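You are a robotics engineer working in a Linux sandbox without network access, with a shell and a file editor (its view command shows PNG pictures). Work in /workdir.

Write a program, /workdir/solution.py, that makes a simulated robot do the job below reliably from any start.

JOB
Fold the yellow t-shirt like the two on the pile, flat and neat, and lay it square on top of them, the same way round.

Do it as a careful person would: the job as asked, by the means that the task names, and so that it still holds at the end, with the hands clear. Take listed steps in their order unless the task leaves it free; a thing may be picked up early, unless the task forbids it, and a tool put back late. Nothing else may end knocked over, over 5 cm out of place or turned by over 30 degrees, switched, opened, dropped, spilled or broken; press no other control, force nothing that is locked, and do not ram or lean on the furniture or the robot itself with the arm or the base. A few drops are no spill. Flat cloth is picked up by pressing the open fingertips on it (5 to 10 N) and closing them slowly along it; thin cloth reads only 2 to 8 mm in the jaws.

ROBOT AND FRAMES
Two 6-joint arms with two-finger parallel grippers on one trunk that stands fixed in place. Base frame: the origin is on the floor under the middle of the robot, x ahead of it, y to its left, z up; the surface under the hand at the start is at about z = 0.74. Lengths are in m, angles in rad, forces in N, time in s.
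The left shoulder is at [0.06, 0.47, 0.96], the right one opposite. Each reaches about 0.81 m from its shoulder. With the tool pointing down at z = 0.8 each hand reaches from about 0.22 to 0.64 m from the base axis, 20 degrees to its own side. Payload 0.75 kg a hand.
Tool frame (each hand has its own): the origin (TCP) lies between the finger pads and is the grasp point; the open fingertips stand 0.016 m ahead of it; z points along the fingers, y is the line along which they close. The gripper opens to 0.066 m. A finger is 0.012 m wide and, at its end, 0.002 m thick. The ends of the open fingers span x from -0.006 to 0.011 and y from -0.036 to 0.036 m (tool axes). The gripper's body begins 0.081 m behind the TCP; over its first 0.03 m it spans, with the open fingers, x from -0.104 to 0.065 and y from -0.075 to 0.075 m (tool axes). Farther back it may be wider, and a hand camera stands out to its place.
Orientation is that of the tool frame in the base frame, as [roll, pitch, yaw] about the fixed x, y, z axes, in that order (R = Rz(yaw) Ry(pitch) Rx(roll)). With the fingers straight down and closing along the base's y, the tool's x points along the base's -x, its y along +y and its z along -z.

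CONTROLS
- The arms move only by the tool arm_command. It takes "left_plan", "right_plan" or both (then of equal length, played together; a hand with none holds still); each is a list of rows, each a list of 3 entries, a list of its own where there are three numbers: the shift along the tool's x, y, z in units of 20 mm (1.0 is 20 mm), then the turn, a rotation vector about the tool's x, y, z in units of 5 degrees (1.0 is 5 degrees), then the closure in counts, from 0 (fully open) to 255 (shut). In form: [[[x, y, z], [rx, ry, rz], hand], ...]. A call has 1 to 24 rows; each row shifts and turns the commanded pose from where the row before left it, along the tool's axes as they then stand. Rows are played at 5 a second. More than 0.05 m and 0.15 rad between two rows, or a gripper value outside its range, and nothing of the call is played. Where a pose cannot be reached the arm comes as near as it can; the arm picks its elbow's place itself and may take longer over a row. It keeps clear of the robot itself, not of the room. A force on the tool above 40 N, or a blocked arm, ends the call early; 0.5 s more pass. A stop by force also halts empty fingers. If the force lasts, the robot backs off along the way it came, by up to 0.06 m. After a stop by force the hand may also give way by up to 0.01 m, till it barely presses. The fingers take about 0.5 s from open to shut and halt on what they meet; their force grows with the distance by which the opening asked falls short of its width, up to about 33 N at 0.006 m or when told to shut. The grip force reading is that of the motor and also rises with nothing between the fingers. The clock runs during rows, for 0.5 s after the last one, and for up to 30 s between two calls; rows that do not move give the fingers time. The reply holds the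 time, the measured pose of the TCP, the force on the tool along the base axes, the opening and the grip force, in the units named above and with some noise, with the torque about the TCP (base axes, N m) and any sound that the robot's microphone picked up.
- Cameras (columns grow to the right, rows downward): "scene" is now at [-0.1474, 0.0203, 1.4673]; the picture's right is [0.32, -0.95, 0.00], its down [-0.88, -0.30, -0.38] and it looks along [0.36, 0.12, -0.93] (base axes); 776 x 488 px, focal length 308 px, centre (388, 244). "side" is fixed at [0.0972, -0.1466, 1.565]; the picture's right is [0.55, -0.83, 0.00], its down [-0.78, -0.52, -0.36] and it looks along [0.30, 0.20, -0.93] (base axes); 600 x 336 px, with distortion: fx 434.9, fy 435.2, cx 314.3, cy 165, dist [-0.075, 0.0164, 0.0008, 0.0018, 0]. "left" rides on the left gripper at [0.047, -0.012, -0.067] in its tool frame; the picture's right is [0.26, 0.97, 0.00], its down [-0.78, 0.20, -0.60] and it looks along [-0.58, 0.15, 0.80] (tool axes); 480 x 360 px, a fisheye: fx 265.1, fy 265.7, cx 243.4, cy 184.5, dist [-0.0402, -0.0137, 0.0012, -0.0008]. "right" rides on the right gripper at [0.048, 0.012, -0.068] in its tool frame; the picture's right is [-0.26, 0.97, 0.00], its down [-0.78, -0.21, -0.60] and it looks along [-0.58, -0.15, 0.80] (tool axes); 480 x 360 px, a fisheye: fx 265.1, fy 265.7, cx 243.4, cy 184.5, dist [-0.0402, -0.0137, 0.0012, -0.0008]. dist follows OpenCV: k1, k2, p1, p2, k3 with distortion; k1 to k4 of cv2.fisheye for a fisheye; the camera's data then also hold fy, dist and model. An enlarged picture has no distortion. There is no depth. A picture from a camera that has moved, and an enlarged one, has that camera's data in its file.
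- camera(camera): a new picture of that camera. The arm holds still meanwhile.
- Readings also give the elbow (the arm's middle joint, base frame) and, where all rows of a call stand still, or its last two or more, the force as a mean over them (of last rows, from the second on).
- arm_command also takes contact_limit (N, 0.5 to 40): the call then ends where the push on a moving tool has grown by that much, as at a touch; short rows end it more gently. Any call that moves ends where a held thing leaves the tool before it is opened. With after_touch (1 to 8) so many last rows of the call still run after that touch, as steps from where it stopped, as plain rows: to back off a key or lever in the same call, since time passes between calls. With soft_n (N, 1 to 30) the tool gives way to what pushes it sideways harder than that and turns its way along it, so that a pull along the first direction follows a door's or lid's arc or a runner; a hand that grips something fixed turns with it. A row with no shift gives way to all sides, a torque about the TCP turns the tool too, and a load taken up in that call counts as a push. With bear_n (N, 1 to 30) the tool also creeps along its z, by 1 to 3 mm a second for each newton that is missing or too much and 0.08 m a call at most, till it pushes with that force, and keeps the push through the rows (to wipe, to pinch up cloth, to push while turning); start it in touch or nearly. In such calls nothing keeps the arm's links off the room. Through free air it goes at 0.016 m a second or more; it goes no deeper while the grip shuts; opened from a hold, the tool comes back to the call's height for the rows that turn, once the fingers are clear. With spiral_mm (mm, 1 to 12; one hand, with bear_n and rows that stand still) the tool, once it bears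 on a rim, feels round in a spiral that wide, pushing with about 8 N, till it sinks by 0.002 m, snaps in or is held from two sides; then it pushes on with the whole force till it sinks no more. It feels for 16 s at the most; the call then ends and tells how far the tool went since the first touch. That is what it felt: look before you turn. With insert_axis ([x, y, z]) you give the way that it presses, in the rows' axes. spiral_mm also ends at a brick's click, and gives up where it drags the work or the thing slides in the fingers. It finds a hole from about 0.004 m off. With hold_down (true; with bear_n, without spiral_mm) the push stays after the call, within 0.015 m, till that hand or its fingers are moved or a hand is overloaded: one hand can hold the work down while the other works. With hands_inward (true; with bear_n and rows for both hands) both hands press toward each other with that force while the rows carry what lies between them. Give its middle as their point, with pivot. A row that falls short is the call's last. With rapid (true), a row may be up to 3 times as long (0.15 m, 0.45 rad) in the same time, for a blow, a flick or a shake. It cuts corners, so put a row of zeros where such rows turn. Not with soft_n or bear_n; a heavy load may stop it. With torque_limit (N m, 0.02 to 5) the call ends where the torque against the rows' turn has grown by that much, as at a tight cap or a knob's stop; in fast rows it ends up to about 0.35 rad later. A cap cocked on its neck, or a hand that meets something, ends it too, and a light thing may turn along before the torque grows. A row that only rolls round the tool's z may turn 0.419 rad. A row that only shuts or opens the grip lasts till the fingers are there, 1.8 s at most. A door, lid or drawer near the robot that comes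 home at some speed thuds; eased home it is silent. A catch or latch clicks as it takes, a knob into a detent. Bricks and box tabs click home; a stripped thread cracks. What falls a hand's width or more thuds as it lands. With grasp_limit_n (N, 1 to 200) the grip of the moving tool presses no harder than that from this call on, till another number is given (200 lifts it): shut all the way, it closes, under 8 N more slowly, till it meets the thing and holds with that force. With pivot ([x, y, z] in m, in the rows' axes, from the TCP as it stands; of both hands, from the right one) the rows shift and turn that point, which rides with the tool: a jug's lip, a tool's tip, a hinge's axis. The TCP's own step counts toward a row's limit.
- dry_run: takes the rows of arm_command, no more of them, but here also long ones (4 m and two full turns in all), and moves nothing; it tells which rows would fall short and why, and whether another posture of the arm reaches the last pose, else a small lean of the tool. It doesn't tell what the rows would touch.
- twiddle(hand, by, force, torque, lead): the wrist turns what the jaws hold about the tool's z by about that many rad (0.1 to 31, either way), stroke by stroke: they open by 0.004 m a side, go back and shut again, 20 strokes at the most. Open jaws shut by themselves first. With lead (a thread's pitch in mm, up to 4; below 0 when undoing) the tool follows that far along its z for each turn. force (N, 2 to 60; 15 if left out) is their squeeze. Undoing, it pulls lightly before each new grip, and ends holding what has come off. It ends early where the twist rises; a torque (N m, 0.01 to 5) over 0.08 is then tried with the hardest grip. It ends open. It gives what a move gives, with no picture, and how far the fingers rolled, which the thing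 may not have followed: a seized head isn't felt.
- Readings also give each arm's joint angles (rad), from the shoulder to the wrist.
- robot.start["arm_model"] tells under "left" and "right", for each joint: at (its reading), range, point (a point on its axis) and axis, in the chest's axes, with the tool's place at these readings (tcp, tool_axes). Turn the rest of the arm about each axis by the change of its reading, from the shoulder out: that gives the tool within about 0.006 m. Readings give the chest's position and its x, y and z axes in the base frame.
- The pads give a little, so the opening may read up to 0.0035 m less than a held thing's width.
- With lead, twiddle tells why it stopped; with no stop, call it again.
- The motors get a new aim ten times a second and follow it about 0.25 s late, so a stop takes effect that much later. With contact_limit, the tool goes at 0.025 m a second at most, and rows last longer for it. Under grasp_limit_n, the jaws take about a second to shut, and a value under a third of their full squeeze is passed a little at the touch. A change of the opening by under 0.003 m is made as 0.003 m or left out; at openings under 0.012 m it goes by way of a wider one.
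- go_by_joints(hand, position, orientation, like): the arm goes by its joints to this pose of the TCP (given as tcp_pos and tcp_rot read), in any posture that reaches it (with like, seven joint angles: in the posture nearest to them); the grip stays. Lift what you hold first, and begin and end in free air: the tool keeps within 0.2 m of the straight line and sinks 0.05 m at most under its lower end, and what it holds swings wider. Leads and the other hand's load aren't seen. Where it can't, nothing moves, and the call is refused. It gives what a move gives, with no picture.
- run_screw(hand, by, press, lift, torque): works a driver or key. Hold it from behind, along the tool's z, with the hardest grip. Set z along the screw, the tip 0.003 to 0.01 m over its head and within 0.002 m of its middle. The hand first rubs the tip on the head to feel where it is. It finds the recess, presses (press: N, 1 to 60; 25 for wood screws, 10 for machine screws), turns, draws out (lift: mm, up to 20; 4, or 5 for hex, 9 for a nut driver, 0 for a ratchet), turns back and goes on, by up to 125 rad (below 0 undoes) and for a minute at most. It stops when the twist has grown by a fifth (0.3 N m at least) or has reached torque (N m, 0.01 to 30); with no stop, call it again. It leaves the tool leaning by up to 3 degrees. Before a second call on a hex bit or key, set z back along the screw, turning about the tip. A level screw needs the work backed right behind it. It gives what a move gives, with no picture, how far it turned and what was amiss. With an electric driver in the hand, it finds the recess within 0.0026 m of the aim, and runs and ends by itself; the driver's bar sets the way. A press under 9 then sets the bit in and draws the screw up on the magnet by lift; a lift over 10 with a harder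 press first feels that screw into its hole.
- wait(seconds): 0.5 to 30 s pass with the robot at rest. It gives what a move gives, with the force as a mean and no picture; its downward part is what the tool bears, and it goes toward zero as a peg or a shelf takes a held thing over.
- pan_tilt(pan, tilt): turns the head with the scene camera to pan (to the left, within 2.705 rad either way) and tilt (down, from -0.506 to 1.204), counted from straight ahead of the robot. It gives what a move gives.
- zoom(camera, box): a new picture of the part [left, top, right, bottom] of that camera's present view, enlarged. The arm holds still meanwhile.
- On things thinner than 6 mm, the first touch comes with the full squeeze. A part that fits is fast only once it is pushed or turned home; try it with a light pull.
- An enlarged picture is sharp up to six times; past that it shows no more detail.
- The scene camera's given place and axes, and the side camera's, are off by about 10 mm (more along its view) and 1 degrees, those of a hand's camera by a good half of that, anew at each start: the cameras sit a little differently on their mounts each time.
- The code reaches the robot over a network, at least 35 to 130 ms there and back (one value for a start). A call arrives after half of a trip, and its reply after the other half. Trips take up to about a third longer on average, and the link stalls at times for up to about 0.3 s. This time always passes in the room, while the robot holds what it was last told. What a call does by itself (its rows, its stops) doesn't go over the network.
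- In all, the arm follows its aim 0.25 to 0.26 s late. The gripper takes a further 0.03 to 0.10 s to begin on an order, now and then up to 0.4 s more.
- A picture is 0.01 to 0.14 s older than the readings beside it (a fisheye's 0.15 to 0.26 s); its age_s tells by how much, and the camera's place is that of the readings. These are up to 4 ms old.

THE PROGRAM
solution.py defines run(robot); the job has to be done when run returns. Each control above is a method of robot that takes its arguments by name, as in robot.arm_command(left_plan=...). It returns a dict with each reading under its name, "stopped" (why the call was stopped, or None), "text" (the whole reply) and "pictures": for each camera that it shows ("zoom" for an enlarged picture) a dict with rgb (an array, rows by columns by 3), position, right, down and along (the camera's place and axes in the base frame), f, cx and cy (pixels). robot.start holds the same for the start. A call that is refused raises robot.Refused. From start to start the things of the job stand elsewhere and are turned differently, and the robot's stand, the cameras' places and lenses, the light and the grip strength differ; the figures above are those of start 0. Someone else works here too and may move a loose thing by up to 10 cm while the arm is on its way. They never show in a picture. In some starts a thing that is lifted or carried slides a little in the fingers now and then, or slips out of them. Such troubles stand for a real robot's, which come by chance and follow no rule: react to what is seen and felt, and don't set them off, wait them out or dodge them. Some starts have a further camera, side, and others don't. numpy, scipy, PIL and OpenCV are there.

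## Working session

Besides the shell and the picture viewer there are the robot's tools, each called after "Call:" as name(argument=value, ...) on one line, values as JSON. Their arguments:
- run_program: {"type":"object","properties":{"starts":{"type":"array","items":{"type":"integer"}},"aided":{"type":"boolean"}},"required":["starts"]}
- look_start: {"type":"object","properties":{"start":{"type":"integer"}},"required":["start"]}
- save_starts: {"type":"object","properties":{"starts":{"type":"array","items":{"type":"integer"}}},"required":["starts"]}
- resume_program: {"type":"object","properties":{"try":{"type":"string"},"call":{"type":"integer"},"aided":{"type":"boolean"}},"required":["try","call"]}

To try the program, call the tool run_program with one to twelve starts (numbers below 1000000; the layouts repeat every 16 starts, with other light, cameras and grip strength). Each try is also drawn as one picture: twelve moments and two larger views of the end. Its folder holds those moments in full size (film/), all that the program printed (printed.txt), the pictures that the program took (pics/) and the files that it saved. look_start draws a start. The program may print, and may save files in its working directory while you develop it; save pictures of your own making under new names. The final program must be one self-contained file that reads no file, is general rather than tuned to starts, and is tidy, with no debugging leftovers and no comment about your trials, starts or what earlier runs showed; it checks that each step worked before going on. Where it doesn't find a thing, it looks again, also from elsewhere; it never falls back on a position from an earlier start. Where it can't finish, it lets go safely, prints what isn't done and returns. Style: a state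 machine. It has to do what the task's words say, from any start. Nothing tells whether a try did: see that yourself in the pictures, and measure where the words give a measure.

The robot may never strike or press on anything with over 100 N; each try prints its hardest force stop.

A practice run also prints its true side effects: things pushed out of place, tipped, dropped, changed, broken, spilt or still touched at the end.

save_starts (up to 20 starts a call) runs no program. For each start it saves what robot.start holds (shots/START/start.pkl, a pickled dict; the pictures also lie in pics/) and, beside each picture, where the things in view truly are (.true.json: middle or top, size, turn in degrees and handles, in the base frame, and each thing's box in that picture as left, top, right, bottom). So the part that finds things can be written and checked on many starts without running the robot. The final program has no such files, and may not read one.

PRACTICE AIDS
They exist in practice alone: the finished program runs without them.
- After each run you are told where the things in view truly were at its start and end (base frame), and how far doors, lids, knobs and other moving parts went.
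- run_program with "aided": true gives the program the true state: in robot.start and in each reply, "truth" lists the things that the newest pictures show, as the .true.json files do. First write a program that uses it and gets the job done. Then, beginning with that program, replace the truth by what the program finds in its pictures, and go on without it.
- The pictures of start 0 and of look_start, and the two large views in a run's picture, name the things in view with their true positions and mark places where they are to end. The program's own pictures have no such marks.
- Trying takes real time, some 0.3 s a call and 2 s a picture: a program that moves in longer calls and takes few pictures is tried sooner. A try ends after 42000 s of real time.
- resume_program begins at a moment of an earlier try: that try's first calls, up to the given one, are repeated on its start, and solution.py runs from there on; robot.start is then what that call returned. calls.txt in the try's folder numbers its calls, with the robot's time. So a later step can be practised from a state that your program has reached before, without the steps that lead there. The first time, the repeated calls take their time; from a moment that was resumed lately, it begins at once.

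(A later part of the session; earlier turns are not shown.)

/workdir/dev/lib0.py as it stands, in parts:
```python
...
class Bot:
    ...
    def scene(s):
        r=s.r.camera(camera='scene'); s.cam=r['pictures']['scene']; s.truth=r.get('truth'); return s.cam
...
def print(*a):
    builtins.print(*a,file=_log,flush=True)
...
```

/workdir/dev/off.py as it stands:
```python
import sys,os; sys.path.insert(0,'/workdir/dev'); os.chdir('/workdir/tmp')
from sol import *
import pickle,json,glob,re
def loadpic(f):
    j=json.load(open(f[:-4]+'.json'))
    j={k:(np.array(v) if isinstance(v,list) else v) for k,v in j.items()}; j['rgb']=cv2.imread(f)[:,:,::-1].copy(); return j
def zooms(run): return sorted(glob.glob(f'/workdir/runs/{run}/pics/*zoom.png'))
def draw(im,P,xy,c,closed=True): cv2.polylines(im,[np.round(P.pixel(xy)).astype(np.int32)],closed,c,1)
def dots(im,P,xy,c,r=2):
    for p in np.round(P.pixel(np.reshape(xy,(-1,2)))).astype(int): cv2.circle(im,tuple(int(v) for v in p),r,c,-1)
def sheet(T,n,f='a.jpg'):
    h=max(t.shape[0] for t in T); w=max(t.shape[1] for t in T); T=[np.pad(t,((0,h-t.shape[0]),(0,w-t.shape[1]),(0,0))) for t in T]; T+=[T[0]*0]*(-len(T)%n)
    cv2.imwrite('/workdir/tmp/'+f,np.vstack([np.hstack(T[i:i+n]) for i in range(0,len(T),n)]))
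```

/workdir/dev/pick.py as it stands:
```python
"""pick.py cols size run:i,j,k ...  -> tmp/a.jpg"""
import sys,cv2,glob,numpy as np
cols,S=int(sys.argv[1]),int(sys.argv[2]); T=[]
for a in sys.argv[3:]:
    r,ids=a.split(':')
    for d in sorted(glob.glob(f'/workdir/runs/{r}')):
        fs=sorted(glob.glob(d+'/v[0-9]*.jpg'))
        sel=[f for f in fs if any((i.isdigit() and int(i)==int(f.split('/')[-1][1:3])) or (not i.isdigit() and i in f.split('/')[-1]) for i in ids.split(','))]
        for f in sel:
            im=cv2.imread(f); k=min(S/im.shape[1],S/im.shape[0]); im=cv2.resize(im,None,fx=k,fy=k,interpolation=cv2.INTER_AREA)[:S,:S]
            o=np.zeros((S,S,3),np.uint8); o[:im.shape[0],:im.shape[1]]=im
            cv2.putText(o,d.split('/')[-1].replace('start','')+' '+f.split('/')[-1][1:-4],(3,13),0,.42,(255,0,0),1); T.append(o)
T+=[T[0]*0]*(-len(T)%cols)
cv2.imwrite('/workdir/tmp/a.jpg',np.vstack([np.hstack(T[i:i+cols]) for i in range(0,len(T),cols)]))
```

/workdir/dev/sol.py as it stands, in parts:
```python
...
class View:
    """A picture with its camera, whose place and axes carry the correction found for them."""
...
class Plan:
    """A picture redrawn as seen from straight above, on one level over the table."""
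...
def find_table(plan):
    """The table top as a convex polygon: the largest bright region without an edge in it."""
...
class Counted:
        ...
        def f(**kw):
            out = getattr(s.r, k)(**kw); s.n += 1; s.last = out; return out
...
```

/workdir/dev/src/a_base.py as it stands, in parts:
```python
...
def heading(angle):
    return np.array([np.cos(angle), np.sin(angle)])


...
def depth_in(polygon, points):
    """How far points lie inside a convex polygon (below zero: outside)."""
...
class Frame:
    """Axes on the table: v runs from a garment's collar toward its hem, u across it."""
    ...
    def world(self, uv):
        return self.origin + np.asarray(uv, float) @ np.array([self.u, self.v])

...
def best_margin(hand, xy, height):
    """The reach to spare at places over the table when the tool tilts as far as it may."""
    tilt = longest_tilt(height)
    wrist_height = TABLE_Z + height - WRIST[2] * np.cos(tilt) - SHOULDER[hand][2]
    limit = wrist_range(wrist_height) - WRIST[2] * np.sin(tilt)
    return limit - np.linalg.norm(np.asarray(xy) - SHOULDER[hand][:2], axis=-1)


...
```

```bash
cd /workdir; for s in 20 11 13; do echo "=== $s"; grep -v "^  \. " runs/012_start$s/log.txt | grep -v "truth look" | cut -c1-200; done; for s in 5 3 9; do echo "=== $s"; grep -v "^  \. " runs/012_start$s/log.txt | grep -v "truth look\|pinch l" | cut -c1-170 | tail -n +5; done
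```

```text
=== 20
STATE survey call=0 t=0.0 real=0
   camera 4 [ 0.007  0.005 -0.014  0.021  0.02  -0.019] {'left': array([-0.002,  0.006]), 'right': array([ 0.002, -0.006])} 0.0030227609998355145
STATE assess call=8 t=8.3 real=21
   hem 0.41 top 0.219 body 0.138 sleeves [-1. -1.] area 0.028 print False frame [0.372 0.323] [-0.133 -0.991]
STATE open_heap call=12 t=11.2 real=31
   pinch left meet [0.364 0.103] place [0.364 0.103] cost 0.21 fingers [ 0.055 -0.29  -0.955] y [ 0.982  0.187 -0.   ] right meet [ 0.432 -0.083] place [ 0.432 -0.083] cost 0.24 fingers [ 0.055  0.29 
   spot [0.68 0.03] [1. 0.]
STATE assess call=22 t=35.7 real=537
   hem 0.90 top 0.100 body 0.005 sleeves [0.22  0.217] area 0.089 print True frame [0.831 0.015] [-1.     0.024]
STATE hang_by_hem call=26 t=39.1 real=549
   pinch left meet [0.465 0.154] place [0.449 0.15 ] cost 0.27 fingers [ 0.059 -0.29  -0.955] y [ 0.98  0.2  -0.  ] right meet [ 0.459 -0.106] place [ 0.443 -0.102] cost 0.24 fingers [ 0.073  0.286 -0
   FAILED the right hand holds no cloth
STATE recover call=29 t=45.8 real=595
STATE assess call=30 t=47.2 real=616
   hem 0.90 top 0.095 body 0.005 sleeves [0.218 0.219] area 0.091 print True frame [0.822 0.01 ] [-0.999  0.047]
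STATE hang_by_hem call=34 t=50.4 real=626
   pinch left meet [0.46  0.157] place [0.444 0.154] cost 0.28 fingers [ 0.052 -0.291 -0.955] y [0.984 0.177 0.   ] right meet [ 0.447 -0.103] place [ 0.432 -0.099] cost 0.22 fingers [ 0.079  0.285 -0
   FAILED the right hand holds no cloth
STATE recover call=37 t=56.9 real=674
STATE assess call=38 t=58.2 real=691
   hem 0.89 top 0.089 body 0.006 sleeves [0.217 0.222] area 0.092 print True frame [0.815 0.003] [-0.997  0.075]
STATE hang_by_hem call=42 t=61.2 real=700
   pinch left meet [0.457 0.161] place [0.441 0.158] cost 0.29 fingers [ 0.044 -0.292 -0.955] y [0.989 0.149 0.   ] right meet [ 0.437 -0.099] place [ 0.422 -0.094] cost 0.21 fingers [ 0.087  0.282 -0
   FAILED the right hand holds no cloth
=== 11
STATE survey call=0 t=0.0 real=0
   camera 4 [ 0.006 -0.002 -0.007  0.002 -0.005 -0.022] {'left': array([-0.001,  0.007]), 'right': array([ 0.   , -0.007])} 0.003437401186860565
STATE assess call=8 t=8.0 real=22
   hem 0.39 top 0.215 body 0.133 sleeves [-1. -1.] area 0.029 print False frame [0.479 0.317] [-0.36  -0.933]
STATE open_heap call=12 t=10.9 real=31
   pinch left meet [0.413 0.105] place [0.413 0.105] cost 0.30 fingers [-0.004 -0.295 -0.955] y [ 1.    -0.012  0.   ] right meet [ 0.44  -0.093] place [ 0.44  -0.093] cost 0.16 fingers [ 0.136  0.262
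   spot [ 0.68 -0.03] [1. 0.]
STATE assess call=21 t=38.5 real=686
   hem 0.53 top 0.264 body 0.178 sleeves [ 0.142 -0.047] area 0.040 print False frame [ 0.344 -0.022] [1.    0.022]
STATE open_heap call=25 t=41.9 real=696
   pinch left meet [0.568 0.128] place [0.568 0.128] cost 0.24 fingers [ 0.111 -0.274 -0.955] y [0.927 0.376 0.   ] right meet [ 0.688 -0.14 ] place [ 0.688 -0.14 ] cost 1.38 fingers [ 0.527  0.487 -0
   spot [ 0.68 -0.03] [1. 0.]
STATE assess call=35 t=66.0 real=1029
   hem 0.62 top 0.144 body 0.115 sleeves [0.164 0.076] area 0.078 print False frame [ 0.33  -0.041] [ 0.999 -0.034]
STATE open_heap call=39 t=69.2 real=1038
=== 13
STATE survey call=0 t=0.0 real=0
   camera 4 [ 0.005  0.006 -0.007 -0.008 -0.001 -0.014] {'left': array([0.004, 0.006]), 'right': array([-0.005, -0.006])} 0.004501388415383336
STATE assess call=8 t=8.2 real=21
   hem 0.40 top 0.203 body 0.125 sleeves [-1. -1.] area 0.029 print False frame [0.327 0.336] [-0.154 -0.988]
STATE open_heap call=12 t=11.3 real=31
   pinch left meet [0.302 0.122] place [0.302 0.122] cost 0.19 fingers [ 0.057 -0.29  -0.955] y [0.981 0.194 0.   ] right meet [ 0.377 -0.066] place [ 0.377 -0.066] cost 0.20 fingers [ 0.057  0.29  -0
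   spot [ 0.7  -0.01] [1. 0.]
   TEXT ['time_s: 29.5', "left joints allow a turn about the tool's z of: [2.094, -3.84]", "right joints allow a turn about the tool's z of: [3.84, -2.094]", 'stopped in row 1 (right hand): the held t
   FAILED stopped in row 1 (right hand): the held thing left the tool; the commanded pose is now the measured one
STATE recover call=19 t=29.5 real=445
   TEXT ['time_s: 30.4', "left joints allow a turn about the tool's z of: [2.094, -3.84]", "right joints allow a turn about the tool's z of: [3.84, -2.094]", 'stopped in row 1 (right hand): the held t
   FAILED stopped in row 1 (right hand): the held thing left the tool; the commanded pose is now the measured one
STATE recover call=20 t=30.4 real=460
STATE assess call=20 t=30.4 real=460
   hem 0.43 top 0.205 body 0.144 sleeves [-1. -1.] area 0.029 print False frame [0.302 0.296] [ 0.896 -0.444]
STATE open_heap call=24 t=33.5 real=494
   pinch left meet [0.496 0.197] place [0.496 0.197] cost 0.29 fingers [ 0.07  -0.287 -0.955] y [0.972 0.236 0.   ] right meet [0.575 0.026] place [0.575 0.026] cost 2.25 fingers [ 0.325  0.639 -0.697
   spot [ 0.7  -0.01] [1. 0.]
STATE assess call=34 t=54.3 real=793
   hem 0.61 top 0.185 body 0.088 sleeves [0.017 0.123] area 0.057 print False frame [0.38  0.038] [ 0.996 -0.093]
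STATE open_heap call=38 t=57.6 real=809
=== 5
STATE open_heap call=12 t=10.8 real=27
   spot [ 0.53 -0.01] [1. 0.]
STATE assess call=22 t=34.6 real=520
   hem 0.96 top 0.086 body 0.003 sleeves [0.223 0.22 ] area 0.095 print True frame [ 0.673 -0.014] [-0.999  0.035]
STATE hang_by_hem call=26 t=37.4 real=533
   spot [0.25 0.07] [ 0.996 -0.087] 0.264
   print False
STATE assess call=34 t=53.0 real=704
   hem 0.74 top 0.003 body 0.024 sleeves [0.206 0.173] area 0.103 print False frame [0.241 0.071] [ 0.999 -0.052]
STATE fold_side call=38 t=56.5 real=714
   pinch right meet [ 0.369 -0.081] place [ 0.376 -0.095] cost 0.19 fingers [ 0.264  0.132 -0.955] y [-0.448  0.894  0.   ]
STATE check_side call=42 t=65.6 real=789
   edge 1 [100. 169. 209. 191. 180. 140. 143. 144. 144. 145. 144. 147.]
   edge -1 [ 81.  98. 104.  94.  70.  66.  72.  87.  97. 107. 117.  72.]
   top 0.01375214187305459
STATE fold_side call=45 t=69.0 real=806
STATE check_side call=49 t=77.7 real=896
   edge 1 [ 43.  60.  54.  51.  51.  52.  85. 118. 151. 143. 110.  62.]
   edge -1 [103. 128. 138. 140. 127.  94.  85.  85.  91.  93.  92.  91.]
   top 0.03044488908197377
STATE fold_half call=52 t=80.6 real=915
   pinch right meet [0.581 0.013] place [0.592 0.001] cost 0.82 fingers [ 0.511  0.503 -0.697] y [-0.701  0.713  0.   ]
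STATE check_packet call=56 t=91.4 real=1010
   packet [0.201 0.249] [-0.11  -0.136] [0.105 0.125] pile [0.17  0.182]
STATE lay_on_pile call=60 t=95.1 real=1020
   FAILED the shirt lies out of reach
STATE recover call=60 t=95.1 real=1020
STATE assess call=60 t=95.1 real=1021
   hem 0.47 top 0.189 body 0.088 sleeves [0.075 0.066] area 0.043 print False frame [ 0.45 -0.19] [-0.376  0.927]
STATE open_heap call=64 t=96.4 real=1025
   spot [ 0.53 -0.01] [1. 0.]
=== 3
STATE open_heap call=12 t=11.7 real=35
   spot [ 0.53 -0.02] [1. 0.]
STATE assess call=22 t=33.3 real=467
   hem 0.95 top 0.069 body 0.004 sleeves [0.231 0.209] area 0.097 print True frame [ 0.678 -0.013] [-1.     0.007]
STATE hang_by_hem call=26 t=36.2 real=479
   FAILED the right hand holds no cloth
STATE recover call=29 t=42.5 real=515
STATE assess call=30 t=43.8 real=531
   hem 0.96 top 0.061 body 0.003 sleeves [0.229 0.212] area 0.099 print True frame [ 0.671 -0.019] [-1.     0.028]
STATE hang_by_hem call=34 t=46.8 real=541
   FAILED the right hand holds no cloth
STATE recover call=37 t=53.0 real=580
STATE assess call=38 t=54.3 real=597
   hem 0.99 top 0.049 body 0.002 sleeves [0.223 0.217] area 0.103 print True frame [ 0.659 -0.032] [-0.997  0.074]
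STATE hang_by_hem call=42 t=57.1 real=606
   spot [0.26 0.06] [ 0.996 -0.087] 0.26400000000000007
   print False
STATE assess call=50 t=73.6 real=771
   hem 0.75 top -0.006 body 0.034 sleeves [0.133 0.228] area 0.100 print False frame [0.252 0.087] [ 0.988 -0.153]
STATE hang_by_hem call=54 t=77.2 real=783
   spot [0.26 0.06] [ 0.996 -0.087] 0.264
   print False
STATE assess call=62 t=94.6 real=975
   hem 0.91 top 0.002 body 0.005 sleeves [0.221 0.19 ] area 0.114 print False frame [0.252 0.036] [ 0.999 -0.041]
STATE fold_side call=66 t=98.1 real=986
   pinch right meet [ 0.611 -0.108] place [ 0.614 -0.124] cost 0.26 fingers [ 0.471  0.088 -0.878] y [-0.183  0.983  0.   ]
   pinch right meet [ 0.411 -0.121] place [ 0.419 -0.135] cost 0.15 fingers [ 0.263  0.135 -0.955] y [-0.457  0.889  0.   ]
STATE check_side call=77 t=120.9 real=1142
   edge 1 [131. 193. 223. 201. 189. 145. 145. 145. 145. 144. 144. 146.]
   edge -1 [79. 77. 75. 76. 76. 77. 77. 75. 77. 78. 73. 64.]
   top 0.004049361024978891
=== 9
STATE open_heap call=12 t=10.9 real=33
   spot [ 0.51 -0.01] [1. 0.]
STATE assess call=22 t=33.4 real=492
   hem 0.95 top 0.078 body 0.003 sleeves [0.222 0.212] area 0.098 print True frame [ 0.654 -0.01 ] [-1.    0.02]
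STATE hang_by_hem call=26 t=36.0 real=504
   spot [0.26 0.06] [ 0.996 -0.087] 0.26400000000000007
   print False
STATE assess call=34 t=51.9 real=685
   hem 0.81 top 0.004 body 0.010 sleeves [0.219 0.221] area 0.114 print False frame [0.25  0.045] [ 0.999 -0.045]
STATE fold_side call=38 t=55.4 real=696
   pinch right meet [ 0.609 -0.1  ] place [ 0.612 -0.116] cost 0.28 fingers [ 0.472  0.086 -0.878] y [-0.179  0.984  0.   ]
   pinch right meet [ 0.389 -0.141] place [ 0.39  -0.157] cost 0.31 fingers [ 0.389  0.008 -0.921] y [-0.022  1.     0.   ]
STATE check_side call=49 t=77.2 real=867
   edge 1 [132. 197. 227. 205. 192. 147. 146. 146. 145. 144. 144. 143.]
   edge -1 [64. 64. 69. 71. 75. 78. 79. 79. 82. 82. 76. 68.]
   top 0.003949874257343738
STATE fold_side call=52 t=80.6 real=878
STATE check_side call=63 t=102.2 real=1036
   edge 1 [70. 72. 73. 76. 76. 79. 85. 86. 87. 88. 84. 75.]
   edge -1 [70. 71. 76. 79. 83. 86. 86. 86. 88. 87. 81. 72.]
   top 0.005737858828855021
STATE fold_half call=66 t=105.3 real=1044
   TEXT ['time_s: 115.0', "left joints allow a turn about the tool's z of: [2.443, -3.665]", 'stopped in row 11 (left hand): the held thing left the tool; the commanded p
   FAILED stopped in row 11 (left hand): the held thing left the tool; the commanded pose is now the measured one
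STATE recover call=70 t=115.0 real=1126
STATE assess call=70 t=115.0 real=1126
   hem 0.77 top 0.219 body 0.098 sleeves [-1. -1.] area 0.049 print False frame [ 0.439 -0.265] [-0.05   0.999]
STATE hang_by_hem call=74 t=118.2 real=1135
   FAILED the right hand holds no cloth
STATE recover call=77 t=125.3 real=1183
STATE assess call=78 t=126.9 real=1207
   hem 0.74 top 0.219 body 0.096 sleeves [-0.135  0.162] area 0.050 print False frame [ 0.432 -0.259] [-0.058  0.998]
```

```bash
cd /workdir; python3 dev/pick.py 6 260 012_start20:1,2,3,4,5,6 012_start11:1,2 012_start13:1,2 012_start5:1,2,3,4,5,6,7,8 012_start3:1,2,3,4,5,6,7,8,9,10 012_start9:1,2,3,4,5,6,7,8,9,10
```

```text
(no output)
```

View /workdir/tmp/a.jpg

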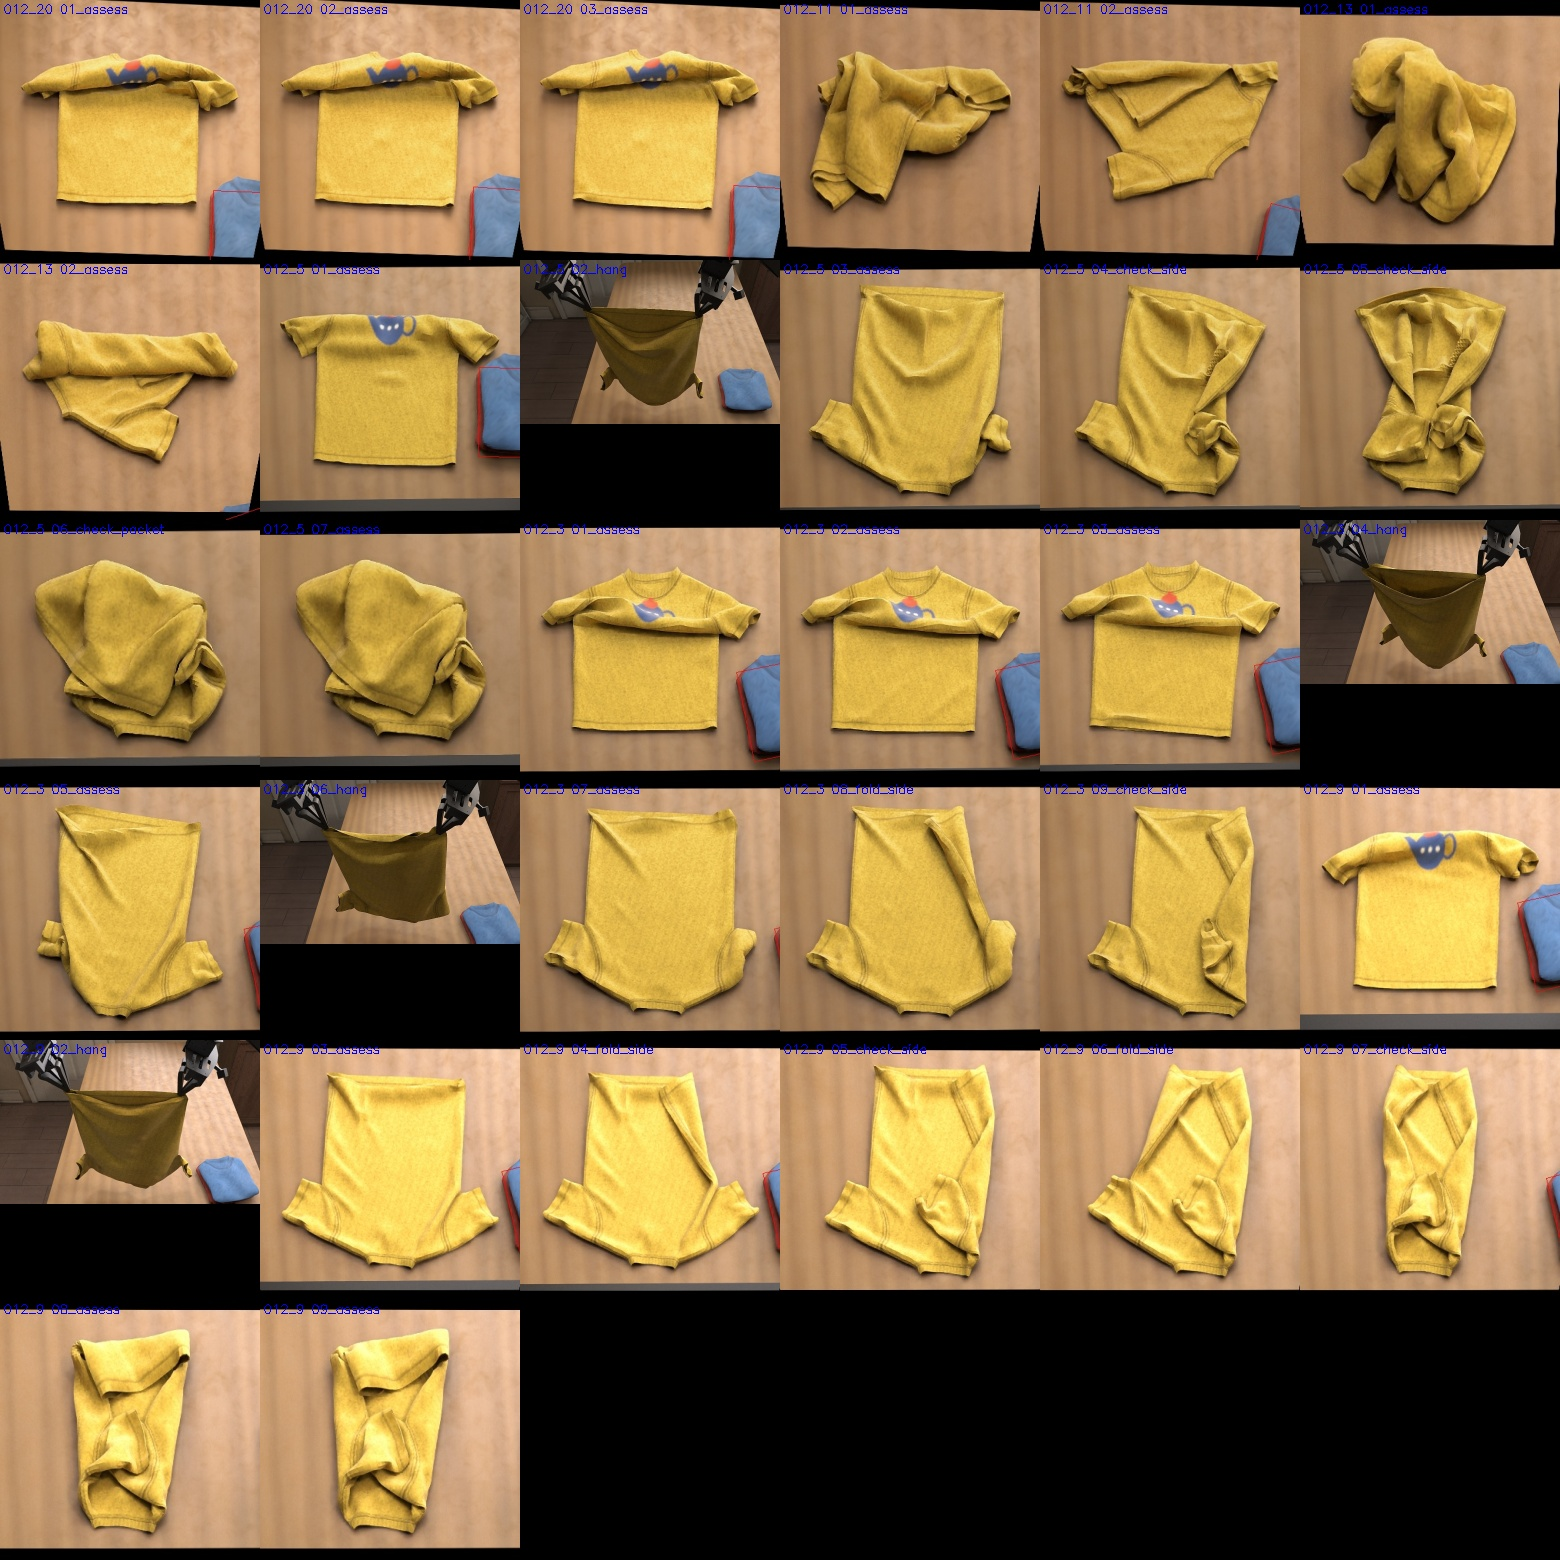

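```bash
cd /workdir; for s in 20 3 5 9; do echo == $s; grep -A7 -B3 "STATE hang_by_hem" runs/012_start$s/log.txt | grep -E "truth|pinch|  \. |FAIL" | head -9 | cut -c1-250; done; echo; grep -B6 "held t" runs/012_start13/log.txt | head -8 | cut -c1-250;  grep -B4 "TEXT.*held t" runs/012_start9/log.txt | cut -c1-250; sed -n '/^def pinch(/,/^def release/p' dev/lib0.py
```

```text
== 20
  . t=39.1 real=545 n=13 l:[0.241 0.499 1.008] lag[ 1 -1 -2] F[6 1 2] o=31.6 r:[ 0.239 -0.5    1.009] lag[-1  0 -1] F[ 5 -3  2] o=31.6
   truth look [[0.455, 0.165, 0.742], [0.457, -0.129, 0.744], [0.686, -0.203, 0.744], [0.68, 0.225, 0.752]] [0.742, 0.003, 0.742] open 0.75 top 0.78
   pinch left meet [0.465 0.154] place [0.449 0.15 ] cost 0.27 fingers [ 0.059 -0.29  -0.955] y [ 0.98  0.2  -0.  ] right meet [ 0.459 -0.106] place [ 0.443 -0.102] cost 0.24 fingers [ 0.073  0.286 -0.955] y [-0.969  0.247  0.   ]
  . t=43.0 real=556 n=13 l:[0.45  0.149 0.779] lag[ 1 -2  4] F[0 1 5] o=31.6 r:[ 0.445 -0.101  0.778] lag[1 1 3] F[-5 -4  4] o=31.6
  . t=45.8 real=595 n=10 l:[0.46  0.152 0.744] lag[-5 -3 -9] F[ 3 -2 -5] o=2.8 r:[ 0.452 -0.107  0.741] lag[ -6   0 -12] F[ 3  3 -6] o=0.0
   FAILED the right hand holds no cloth
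  . t=47.2 real=616 n=2 l:[0.459 0.155 0.766] lag[ -6   0 -14] F[ 2 -1 -6] o=31.6 r:[ 0.452 -0.108  0.765] lag[ -6  -1 -15] F[ 1  1 -8] o=32.0
  . t=50.4 real=622 n=13 l:[0.239 0.498 1.005] lag[-1 -2 -5] F[ 0  0 -4] o=31.6 r:[ 0.238 -0.499  1.005] lag[-2  1 -5] F[ 0 -1 -5] o=32.0
   truth look [[0.45, 0.168, 0.742], [0.444, -0.123, 0.747], [0.687, -0.203, 0.744], [0.68, 0.225, 0.753]] [0.742, 0.003, 0.742] open 0.77 top 0.779
== 3
  . t=36.2 real=475 n=11 l:[0.239 0.496 1.008] lag[-1 -4 -2] F[3 0 0] o=31.6 r:[ 0.24  -0.499  1.007] lag[ 0  1 -3] F[ 1  0 -4] o=32.0
   truth look [[0.308, 0.14, 0.742], [0.302, -0.155, 0.745], [0.529, -0.232, 0.742], [0.535, 0.181, 0.743]] [0.619, -0.028, 0.742] open 0.82 top 0.777
   pinch left meet [0.31  0.119] place [0.294 0.116] cost 0.18 fingers [ 0.064 -0.288 -0.955] y [ 0.976  0.217 -0.   ] right meet [ 0.308 -0.141] place [ 0.293 -0.137] cost 0.19 fingers [ 0.068  0.288 -0.955] y [-0.973  0.229  0.   ]
  . t=39.7 real=486 n=11 l:[0.296 0.114 0.781] lag[ 2 -1  6] F[0 1 4] o=31.6 r:[ 0.296 -0.136  0.78 ] lag[3 1 5] F[ 0 -1  4] o=32.0
  . t=42.5 real=515 n=10 l:[0.303 0.122 0.743] lag[ -5   1 -10] F[ 0  0 -7] o=2.0 r:[ 0.305 -0.141  0.748] lag[-1  0 -5] F[ 3  4 -8] o=0.0
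   FAILED the right hand holds no cloth
  . t=43.8 real=531 n=2 l:[0.304 0.121 0.772] lag[-4  0 -8] F[ 2 -3 -7] o=32.0 r:[ 0.305 -0.142  0.774] lag[-1 -1 -6] F[ 3  4 -7] o=32.0
  . t=46.8 real=536 n=11 l:[0.237 0.497 1.008] lag[-3 -3 -2] F[-1 -1 -6] o=32.0 r:[ 0.237 -0.498  1.003] lag[-3  2 -7] F[ 0  1 -6] o=32.0
   truth look [[0.301, 0.142, 0.742], [0.291, -0.152, 0.745], [0.529, -0.233, 0.742], [0.534, 0.182, 0.742]] [0.619, -0.028, 0.742] open 0.83 top 0.774
== 5
  . t=37.4 real=530 n=11 l:[0.239 0.499 1.005] lag[-1 -1 -5] F[ 1  0 -6] o=32.4 r:[ 0.241 -0.497  1.006] lag[ 1  3 -4] F[ 3 -1 -1] o=32.4
   truth look [[0.3, 0.148, 0.742], [0.286, -0.144, 0.747], [0.536, -0.223, 0.748], [0.566, 0.195, 0.747]] [0.522, -0.023, 0.742] open 0.78 top 0.772
   pinch left meet [0.309 0.129] place [0.293 0.126] cost 0.19 fingers [ 0.056 -0.29  -0.955] y [0.982 0.189 0.   ] right meet [ 0.3   -0.131] place [ 0.284 -0.127] cost 0.17 fingers [ 0.076  0.286 -0.955] y [-0.966  0.257  0.   ]
  . t=40.6 real=540 n=11 l:[0.296 0.126 0.778] lag[3 0 3] F[-2  3  4] o=32.4 r:[ 0.286 -0.126  0.779] lag[1 0 4] F[2 2 4] o=32.4
  . t=43.8 real=584 n=10 l:[0.305 0.131 0.747] lag[-1  2 -6] F[ 2 -2 -7] o=2.2 r:[ 0.296 -0.133  0.747] lag[-3 -2 -6] F[ 2  3 -7] o=1.6
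  . t=44.7 real=598 n=2 l:[0.303 0.13  0.834] lag[-3  1 -6] F[-1  0 -7] o=2.2 r:[ 0.296 -0.136  0.831] lag[-3 -5 -9] F[ 0  1 -6] o=1.6
  . t=47.2 real=626 n=8 l:[0.34  0.195 1.167] lag[-1  0 -3] F[-8  4 -8] o=2.2 r:[ 0.315 -0.068  1.168] lag[-4  0 -2] F[ -9 -10 -12] o=1.6
== 9
  . t=36.0 real=501 n=10 l:[0.239 0.498 1.005] lag[-1 -2 -5] F[ 0  0 -4] o=32.2 r:[ 0.239 -0.499  1.006] lag[-1  1 -4] F[ 2 -1 -1] o=32.4
   truth look [[0.278, 0.147, 0.742], [0.271, -0.147, 0.746], [0.527, -0.225, 0.748], [0.515, 0.191, 0.741]] [0.529, -0.017, 0.742] open 0.79 top 0.776
   pinch left meet [0.288 0.128] place [0.272 0.125] cost 0.18 fingers [ 0.06  -0.289 -0.955] y [ 0.979  0.203 -0.   ] right meet [ 0.282 -0.132] place [ 0.266 -0.132] cost 0.17 fingers [ 0.006  0.295 -0.955] y [-1.    0.02  0.  ]
  . t=39.2 real=512 n=11 l:[0.275 0.122 0.779] lag[ 3 -3  4] F[0 0 4] o=32.2 r:[ 0.268 -0.131  0.779] lag[2 1 4] F[ 0 -2  5] o=32.4
  . t=41.8 real=546 n=10 l:[0.283 0.129 0.748] lag[-2 -1 -5] F[ 3 -5 -8] o=2.0 r:[ 0.278 -0.134  0.746] lag[-4 -1 -7] F[ 1  4 -8] o=2.8
  . t=43.3 real=568 n=2 l:[0.282 0.131 0.83 ] lag[ -3   1 -10] F[ 0 -2 -8] o=2.0 r:[ 0.278 -0.135  0.831] lag[-3 -2 -9] F[-1  1 -8] o=1.8
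  . t=45.8 real=603 n=8 l:[0.348 0.185 1.17 ] lag[-3  1  0] F[-7  4 -7] o=2.0 r:[ 0.325 -0.08   1.169] lag[-4 -2 -1] F[ -7 -10  -9] o=1.8
  . t=118.2 real=1131 n=12 l:[0.238 0.499 1.002] lag[-2 -1 -8] F[ 1  0 -5] o=32.0 r:[ 0.236 -0.498  1.01 ] lag[-4  2  0] F[0 0 0] o=32.0
   truth look [[0.489, 0.038, 0.746], [0.517, -0.023, 0.748], [0.384, 0.063, 0.759], [0.351, 0.009, 0.757]] [0.267, 0.041, 0.742] open 0.41 top 0.785

  . t=22.9 real=296 n=10 l:[0.3   0.121 0.749] lag[ 0 -2 -4] F[ 6 -8 -8] o=3.5 r:[ 0.373 -0.066  0.744] lag[-3  1 -9] F[ 3  4 -6] o=4.4
  . t=24.2 real=331 n=4 l:[0.297 0.127 0.891] lag[-3  4 -9] F[ 0  0 -7] o=3.5 r:[ 0.371 -0.068  0.888] lag[ -5  -1 -12] F[ 0  2 -6] o=4.4
   spot [ 0.7  -0.01] [1. 0.]
  . t=26.8 real=384 n=8 l:[0.548 0.117 1.067] lag[ -2  -8 -13] F[ 21 -14   8] o=3.5 r:[ 0.547 -0.141  1.072] lag[-3  4 -8] F[6 4 2] o=4.4
  . t=28.0 real=409 n=2 l:[0.542 0.129 1.067] lag[ -8 -16 -13] F[ 0 -5 -4] o=3.5 r:[ 0.544 -0.15   1.067] lag[ -6  15 -13] F[ 4  5 -4] o=4.4
  . t=29.5 real=445 n=1 l:[0.554 0.164 1.068] lag[  4  -1 -12] F[ 4 -2  2] o=3.5 r:[ 0.556 -0.188  1.069] lag[  6  -3 -11] F[-17  -7  -9] o=0.0
   TEXT ['time_s: 29.5', "left joints allow a turn about the tool's z of: [2.094, -3.84]", "right joints allow a turn about the tool's z of: [3.84, -2.094]", 'stopped in row 1 (right hand): the held thing left the tool; the commanded pose is now the 
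   FAILED stopped in row 1 (right hand): the held thing left the tool; the commanded pose is now the measured one
   pinch left meet [0.628 0.028] place [0.638 0.04 ] cost 1.97 fingers [ 0.539 -0.473 -0.697] y [ 0.659  0.752 -0.   ]
  . t=109.3 real=1051 n=16 l:[0.637 0.042 0.775] lag[-2  2  0] F[-14   8   4] o=32.0
  . t=112.0 real=1084 n=10 l:[0.636 0.033 0.746] lag[ 6  6 -7] F[ 16 -10  -5] o=1.6
  . t=115.0 real=1126 n=21 l:[0.407 0.038 0.843] lag[143  -8  -5] F[-5  5 -1] o=0.0
   TEXT ['time_s: 115.0', "left joints allow a turn about the tool's z of: [2.443, -3.665]", 'stopped in row 11 (left hand): the held thing left the tool; the commanded pose is now the measured one']
def pinch(b,G,opening=.045,press=.012,above=.07,n=5):
    """G: hand->(xy,R)"""
    g0=int(255*(1-opening/.066))
    b.move(**{h:[(tip([*p[:2],ZT+.12],R),R,g0),(tip([*p[:2],ZT+.03],R),)] for h,(p,R) in G.items()},speed=.22)
    off={h:np.r_[(b.mpos(h)-b.pos[h])[:2],0] for h in G}
    b.info('over')
    b.move(**{h:(tip([*p[:2],ZT-press],R)-off[h],) for h,(p,R) in G.items()},speed=.08)
    b.info('pressed')
    b.play({h:[(b.pos[h]+[0,0,.0003*(-1)**i],b.rot[h],g0+(255-g0)*min(1,(i+1)/n)) for i in range(n+1)] for h in G})
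    b.info('closed')
def release(b,hands,up=.1,g=60):
def pinch(b,G,opening=.04,press=.007,tilt=.3,n=4,tag=None,up=.09):
    """G: hand->(xy,yaw)"""
    g0=int(255*(1-opening/.066))
    R={h:pose(h,np.r_[p[:2],ZT-press],y,tilt)[1] for h,(p,y) in G.items()}
    b.move(**{h:[(tip([*p[:2],ZT+up],R[h]),R[h],g0),(tip([*p[:2],ZT+.025],R[h]),)] for h,(p,_) in G.items()},speed=.24)
    off={h:np.r_[(b.mpos(h)-b.pos[h])[:2],0]*.7 for h in G}
    b.move(**{h:(tip([*p[:2],ZT-press],R[h])-off[h],) for h,(p,_) in G.items()},speed=.09)
    b.info('pressed')
    if tag:
        for h in G: b.wrist(h,tag)
    b.play({h:[(b.pos[h]+[0,0,.0006*(i+1)]+R[h].apply([.0012*(i%2),0,0]),b.rot[h],g0+(255-g0)*min(1,(i+1)/n)) for i in range(n+1)] for h in G})
    b.info('closed')
    return R
def release(b,hands,up=.1,g=120,shift=None):
```

```bash
cd /workdir; ls runs/012_start13/film runs/012_start11/film | head -30; cat > dev/film.py <<'E'
"""film.py cols w run:i,j ... (film frames)"""
import sys,cv2,glob,numpy as np
cols,W=int(sys.argv[1]),int(sys.argv[2]); T=[]
for a in sys.argv[3:]:
    r,ids=a.split(':'); fs=sorted(glob.glob(f'/workdir/runs/{r}/film/*.png')+glob.glob(f'/workdir/runs/{r}/film/*.jpg'))
    for i in ids.split(','):
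        im=cv2.imread(fs[int(i)]); im=cv2.resize(im,(W,W*3//4),interpolation=cv2.INTER_AREA); cv2.putText(im,r+' '+fs[int(i)].split('/')[-1],(3,13),0,.42,(0,255,255),1); T.append(im)
T+=[T[0]*0]*(-len(T)%cols)
cv2.imwrite('/workdir/tmp/a.jpg',np.vstack([np.hstack(T[i:i+cols]) for i in range(0,len(T),cols)]))
E
python3 dev/pick.py 4 390 011_start11:0,1,2,3 011_start13:0,1,2,3 011_start3:0,1,2,3; grep -A9 "STATE open_heap" runs/012_start11/log.txt | head -12 | cut -c1-200; for s in 9 3; do grep -B3 -A0 "STATE fold_side" runs/012_start$s/log.txt | head -3 | cut -c1-200; done
```

```text
runs/012_start11/film:
00_0s.png
01_4s.png
02_11s.png
03_27s.png
04_33s.png
05_39s.png
06_39s.png
07_46s.png
08_54s.png
09_60s.png
10_66s.png
11_70s.png

runs/012_start13/film:
00_0s.png
01_4s.png
02_11s.png
03_23s.png
04_28s.png
05_33s.png
06_33s.png
07_41s.png
08_46s.png
09_52s.png
10_58s.png
11_58s.png
STATE open_heap call=12 t=10.9 real=31
   pinch left meet [0.413 0.105] place [0.413 0.105] cost 0.30 fingers [-0.004 -0.295 -0.955] y [ 1.    -0.012  0.   ] right meet [ 0.44  -0.093] place [ 0.44  -0.093] cost 0.16 fingers [ 0.136  0.262
  . t=14.3 real=42 n=13 l:[0.416 0.105 0.78 ] lag[3 0 5] F[-3  3  4] o=44.0 r:[ 0.443 -0.094  0.779] lag[ 3 -2  4] F[-2 -2  3] o=44.0
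  . t=27.2 real=434 n=10 l:[0.41  0.104 0.746] lag[-1 -1 -7] F[ 8 -8 -6] o=3.4 r:[ 0.436 -0.092  0.741] lag[ -2  -1 -12] F[ 6  6 -7] o=3.6
  . t=28.7 real=468 n=4 l:[0.408 0.106 0.889] lag[ -3   1 -11] F[ 0 -1 -7] o=3.4 r:[ 0.436 -0.093  0.888] lag[ -2  -1 -12] F[ 1  1 -7] o=3.6
   spot [ 0.68 -0.03] [1. 0.]
  . t=30.6 real=510 n=6 l:[0.526 0.095 1.068] lag[ -4 -10 -12] F[ 20 -16   8] o=3.2 r:[ 0.524 -0.16   1.081] lag[-6  5  1] F[-16  -7  -9] o=3.6
  . t=31.6 real=532 n=2 l:[0.521 0.108 1.079] lag[ -9 -17  -1] F[ 7 -9  5] o=3.2 r:[ 0.523 -0.169  1.07 ] lag[ -7  16 -10] F[20 15  8] o=3.6
  . t=32.7 real=558 n=1 l:[0.515 0.116 1.069] lag[-15 -29 -11] F[  3 -10  -2] o=3.2 r:[ 0.519 -0.177  1.068] lag[-11  28 -12] F[13 15  2] o=3.6
  . t=36.8 real=652 n=16 l:[0.676 0.106 0.769] lag[ -4 -18   9] F[ 4 -4  4] o=3.2 r:[ 0.674 -0.17   0.761] lag[-6 14  1] F[-10  -2   3] o=3.6
--
STATE open_heap call=25 t=41.9 real=696
  . t=55.4 real=693 n=14 l:[0.239 0.499 1.009] lag[-1 -1 -1] F[5 2 3] o=32.0 r:[ 0.239 -0.501  1.006] lag[-1 -1 -4] F[ 4 -1  2] o=31.8
   truth look [[0.632, 0.165, 0.755], [0.622, -0.108, 0.75], [0.33, -0.173, 0.746], [0.345, 0.255, 0.75]] [0.255, 0.038, 0.743] open 0.97 top 0.76
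   hem 0.81 top 0.004 body 0.010 sleeves [0.219 0.221] area 0.114 print False frame [0.25  0.045] [ 0.999 -0.045]
  . t=98.1 real=982 n=14 l:[0.241 0.498 1.007] lag[ 1 -2 -3] F[4 2 2] o=31.6 r:[ 0.241 -0.498  1.007] lag[ 1  2 -3] F[ 2 -2 -1] o=32.3
   truth look [[0.645, 0.166, 0.751], [0.634, -0.112, 0.752], [0.368, -0.106, 0.741], [0.351, 0.242, 0.748]] [0.262, 0.034, 0.742] open 0.95 top 0.77
   hem 0.91 top 0.002 body 0.005 sleeves [0.221 0.19 ] area 0.114 print False frame [0.252 0.036] [ 0.999 -0.041]
```

View /workdir/tmp/a.jpg

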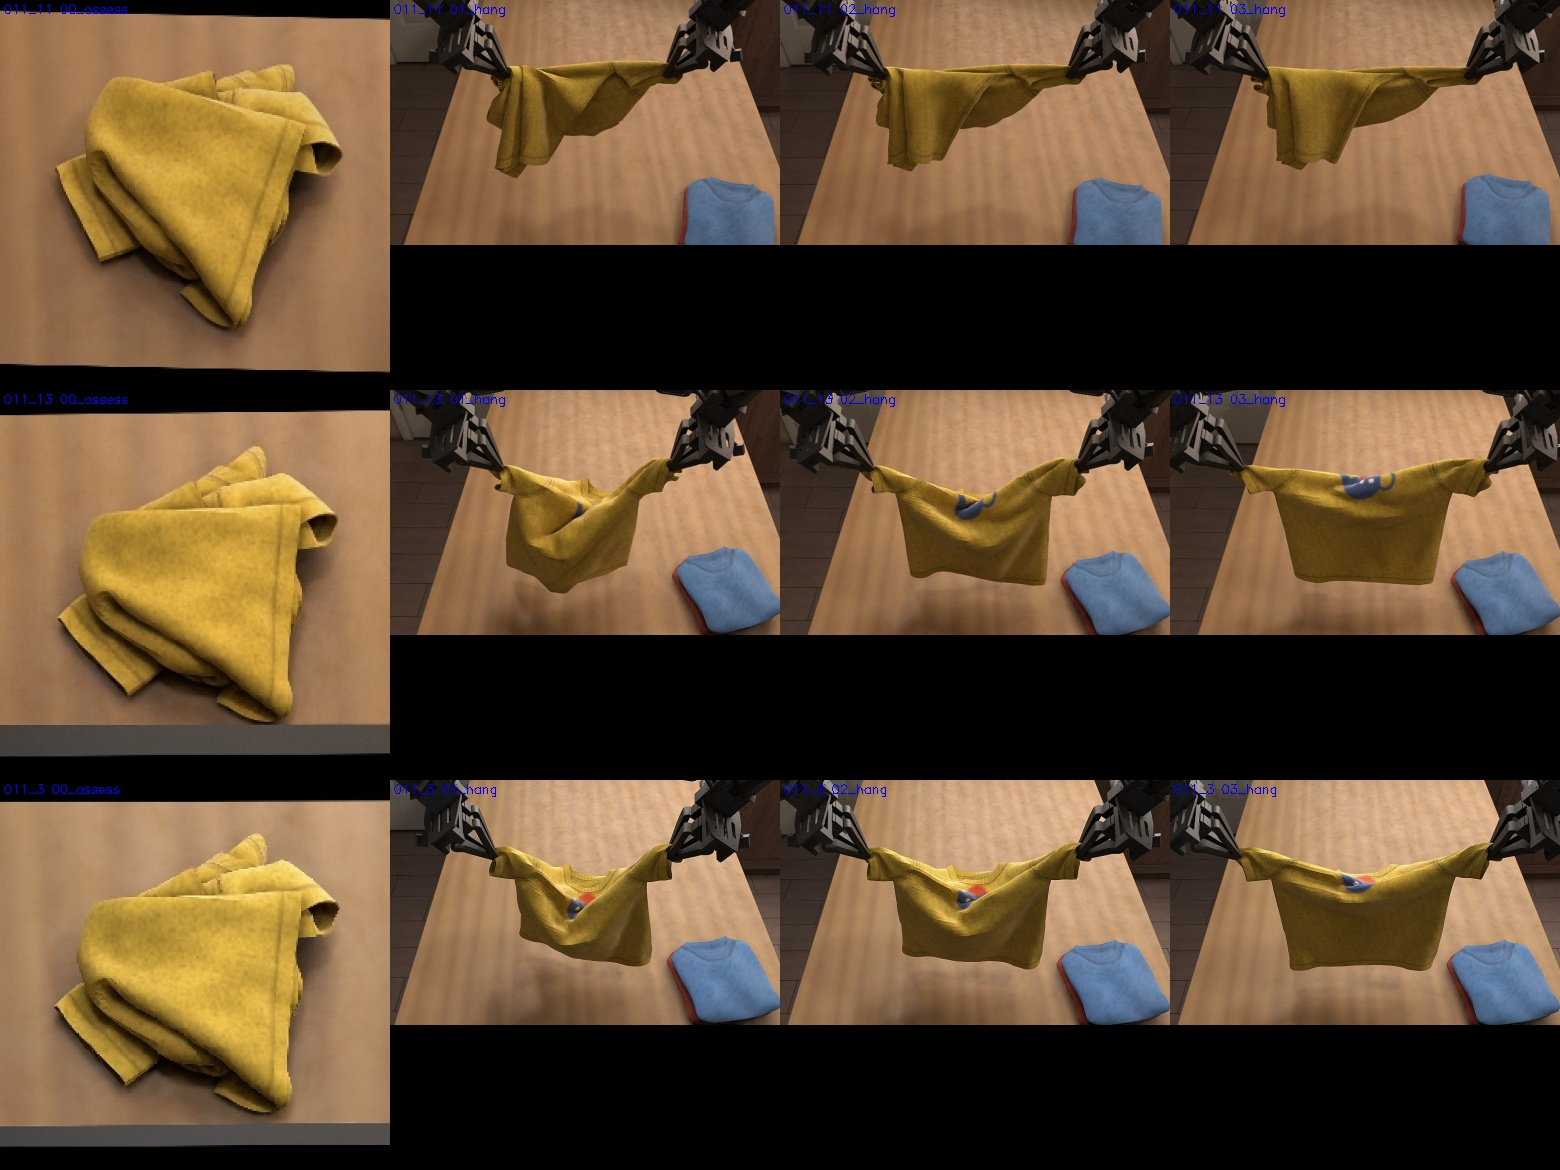

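```bash
cd /workdir; cat > tmp/t7.py <<'E'
import sys; sys.path.insert(0,'/workdir/dev')
from off import *
for n in range(16):
    t=json.load(open(glob.glob(f'/workdir/shots/{n}/pics/*scene.true.json')[0]))
    t=t if isinstance(t,list) else t.get('things',t)
    b=[x for x in t if 'blue' in x['name']][0]; y=[x for x in t if 'yellow' in x['name']][0]
    c=np.array(b['middle'][:2]); a=np.radians([v for k,v in b.items() if 'turn' in k][0]+90); f=Frame(c,-heading(a))
    out=[]
    for u in(.06,.045):
        out+=[best_margin('left',f.world([-u,v]),h) for v,h in((.085,.06),(.02,.13),(-.03,.18),(-.09,.23))]
    near=''
    if os.path.exists(f'../runs/005_start{n}/data.pkl'):
        D=pickle.load(open(f'../runs/005_start{n}/data.pkl','rb')); T=find_table(Plan(View(D['wide']),[.5,0],.65,.004,0)); xs=np.arange(.1,.6,.005)
        near=[round(xs[np.argmax(depth_in(T,np.column_stack([xs,xs*0+yy]))>0)],2) for yy in(.2,0,-.2)]; ys=np.arange(0,.8,.005); near.append(round(ys[np.argmax(depth_in(T,np.column_stack([ys*0+.45,ys]))<0)],2))
    print(n,c,round(np.degrees(a)),np.round(out,3),'heap',y['middle'][:2],[float(x) for x in near])
E
python3 tmp/t7.py
```

```text
Traceback (most recent call last):
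  File "/workdir/tmp/t7.py", line 7, in <module>
    c=np.array(b['middle'][:2]); a=np.radians([v for k,v in b.items() if 'turn' in k][0]+90); f=Frame(c,-heading(a))
               ~^^^^^^^^^^
KeyError: 'middle'
```

```bash
cd /workdir; cat shots/3/pics/*scene.true.json | tr -d ' \n' | cut -c1-900
```

```text
{"time_s":0.0,"things":[{"name":"yellowt-shirt","centre":[0.335,0.007,0.763],"corners":[[0.227,-0.055,0.754],[0.376,-0.1,0.764],[0.438,-0.016,0.743],[0.311,0.125,0.745]],"top_z":0.8,"own_corners":[[0.244,0.0,0.742],[0.305,-0.068,0.755],[0.377,-0.089,0.752],[0.315,0.112,0.741]],"lies_open":0.24,"neck":[0.436,-0.042,0.755],"box":[374,285,464,362]},{"name":"foldedbluet-shirt","centre":[0.345,-0.295,0.77],"size":[0.18,0.199,0.02],"yaw":-80.0,"tilt":0,"foot_top_z":[0.76,0.781],"box":[503,293,595,365]},{"name":"foldedredt-shirt","centre":[0.35,-0.286,0.75],"size":[0.18,0.199,0.02],"yaw":-83.0,"tilt":0,"foot_top_z":[0.737,0.762],"box":[499,296,585,367]}]}
```

```bash
cd /workdir; sed -i "s/'middle'/'centre'/g; s/if 'turn' in k/if 'yaw' in k/" tmp/t7.py; python3 tmp/t7.py
```

```text
0 [ 0.355 -0.246] -7 [0.088 0.08  0.06  0.026 0.074 0.067 0.048 0.014] heap [0.369, -0.062] [0.21, 0.2, 0.2, 0.35]
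1 [ 0.505 -0.319] 16 [-0.061 -0.051 -0.056 -0.075 -0.076 -0.065 -0.071 -0.089] heap [0.421, -0.038] [0.27, 0.26, 0.26, 0.32]
2 [ 0.538 -0.18 ] 16 [ 0.046  0.049  0.037  0.011  0.032  0.035  0.023 -0.002] heap [0.468, 0.116] [0.31, 0.31, 0.31, 0.48]
3 [ 0.345 -0.295] 10 [0.024 0.038 0.035 0.02  0.009 0.024 0.021 0.005] heap [0.335, 0.007] [0.22, 0.22, 0.22, 0.35]
4 [ 0.399 -0.245] -2 [0.069 0.063 0.045 0.013 0.055 0.05  0.033 0.001] heap [0.391, -0.001] []
5 [ 0.397 -0.277] -2 [ 0.04   0.035  0.018 -0.013  0.026  0.022  0.005 -0.025] heap [0.442, 0.005] [0.22, 0.22, 0.22, 0.35]
6 [ 0.403 -0.187] -13 [0.129 0.109 0.081 0.038 0.117 0.098 0.071 0.028] heap [0.414, 0.078] []
7 [ 0.415 -0.45 ] -6 [-0.125 -0.131 -0.149 -0.18  -0.139 -0.145 -0.162 -0.192] heap [0.396, -0.179] [0.27, 0.25, 0.26, 0.22]
8 [ 0.418 -0.145] -18 [0.161 0.135 0.102 0.054 0.151 0.125 0.093 0.045] heap [0.36, 0.118] [0.22, 0.22, 0.22, 0.46]
9 [ 0.375 -0.293] 11 [ 0.017  0.03   0.026  0.009  0.002  0.015  0.011 -0.005] heap [0.379, -0.071] []
10 [ 0.356 -0.332] -40 [ 0.018 -0.017 -0.055 -0.109  0.011 -0.023 -0.061 -0.115] heap [0.506, -0.108] [0.58, 0.38, 0.23, 0.08]
11 [ 0.34  -0.284] -14 [ 0.062  0.049  0.025 -0.013  0.049  0.036  0.014 -0.024] heap [0.419, 0.001] [0.21, 0.21, 0.21, 0.38]
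12 [ 0.447 -0.284] 7 [ 0.006  0.008 -0.004 -0.029 -0.009 -0.006 -0.018 -0.042] heap [0.398, 0.009] []
13 [ 0.348 -0.272] 18 [0.034 0.057 0.061 0.053 0.019 0.042 0.046 0.038] heap [0.327, 0.021] [0.22, 0.22, 0.22, 0.37]
14 [ 0.449 -0.237] 7 [ 0.048  0.048  0.035  0.008  0.034  0.035  0.022 -0.005] heap [0.432, -0.044] [0.23, 0.23, 0.23, 0.36]
15 [ 0.439 -0.136] 6 [0.144 0.14  0.123 0.091 0.13  0.127 0.11  0.079] heap [0.399, 0.097] [0.22, 0.22, 0.22, 0.44]
```

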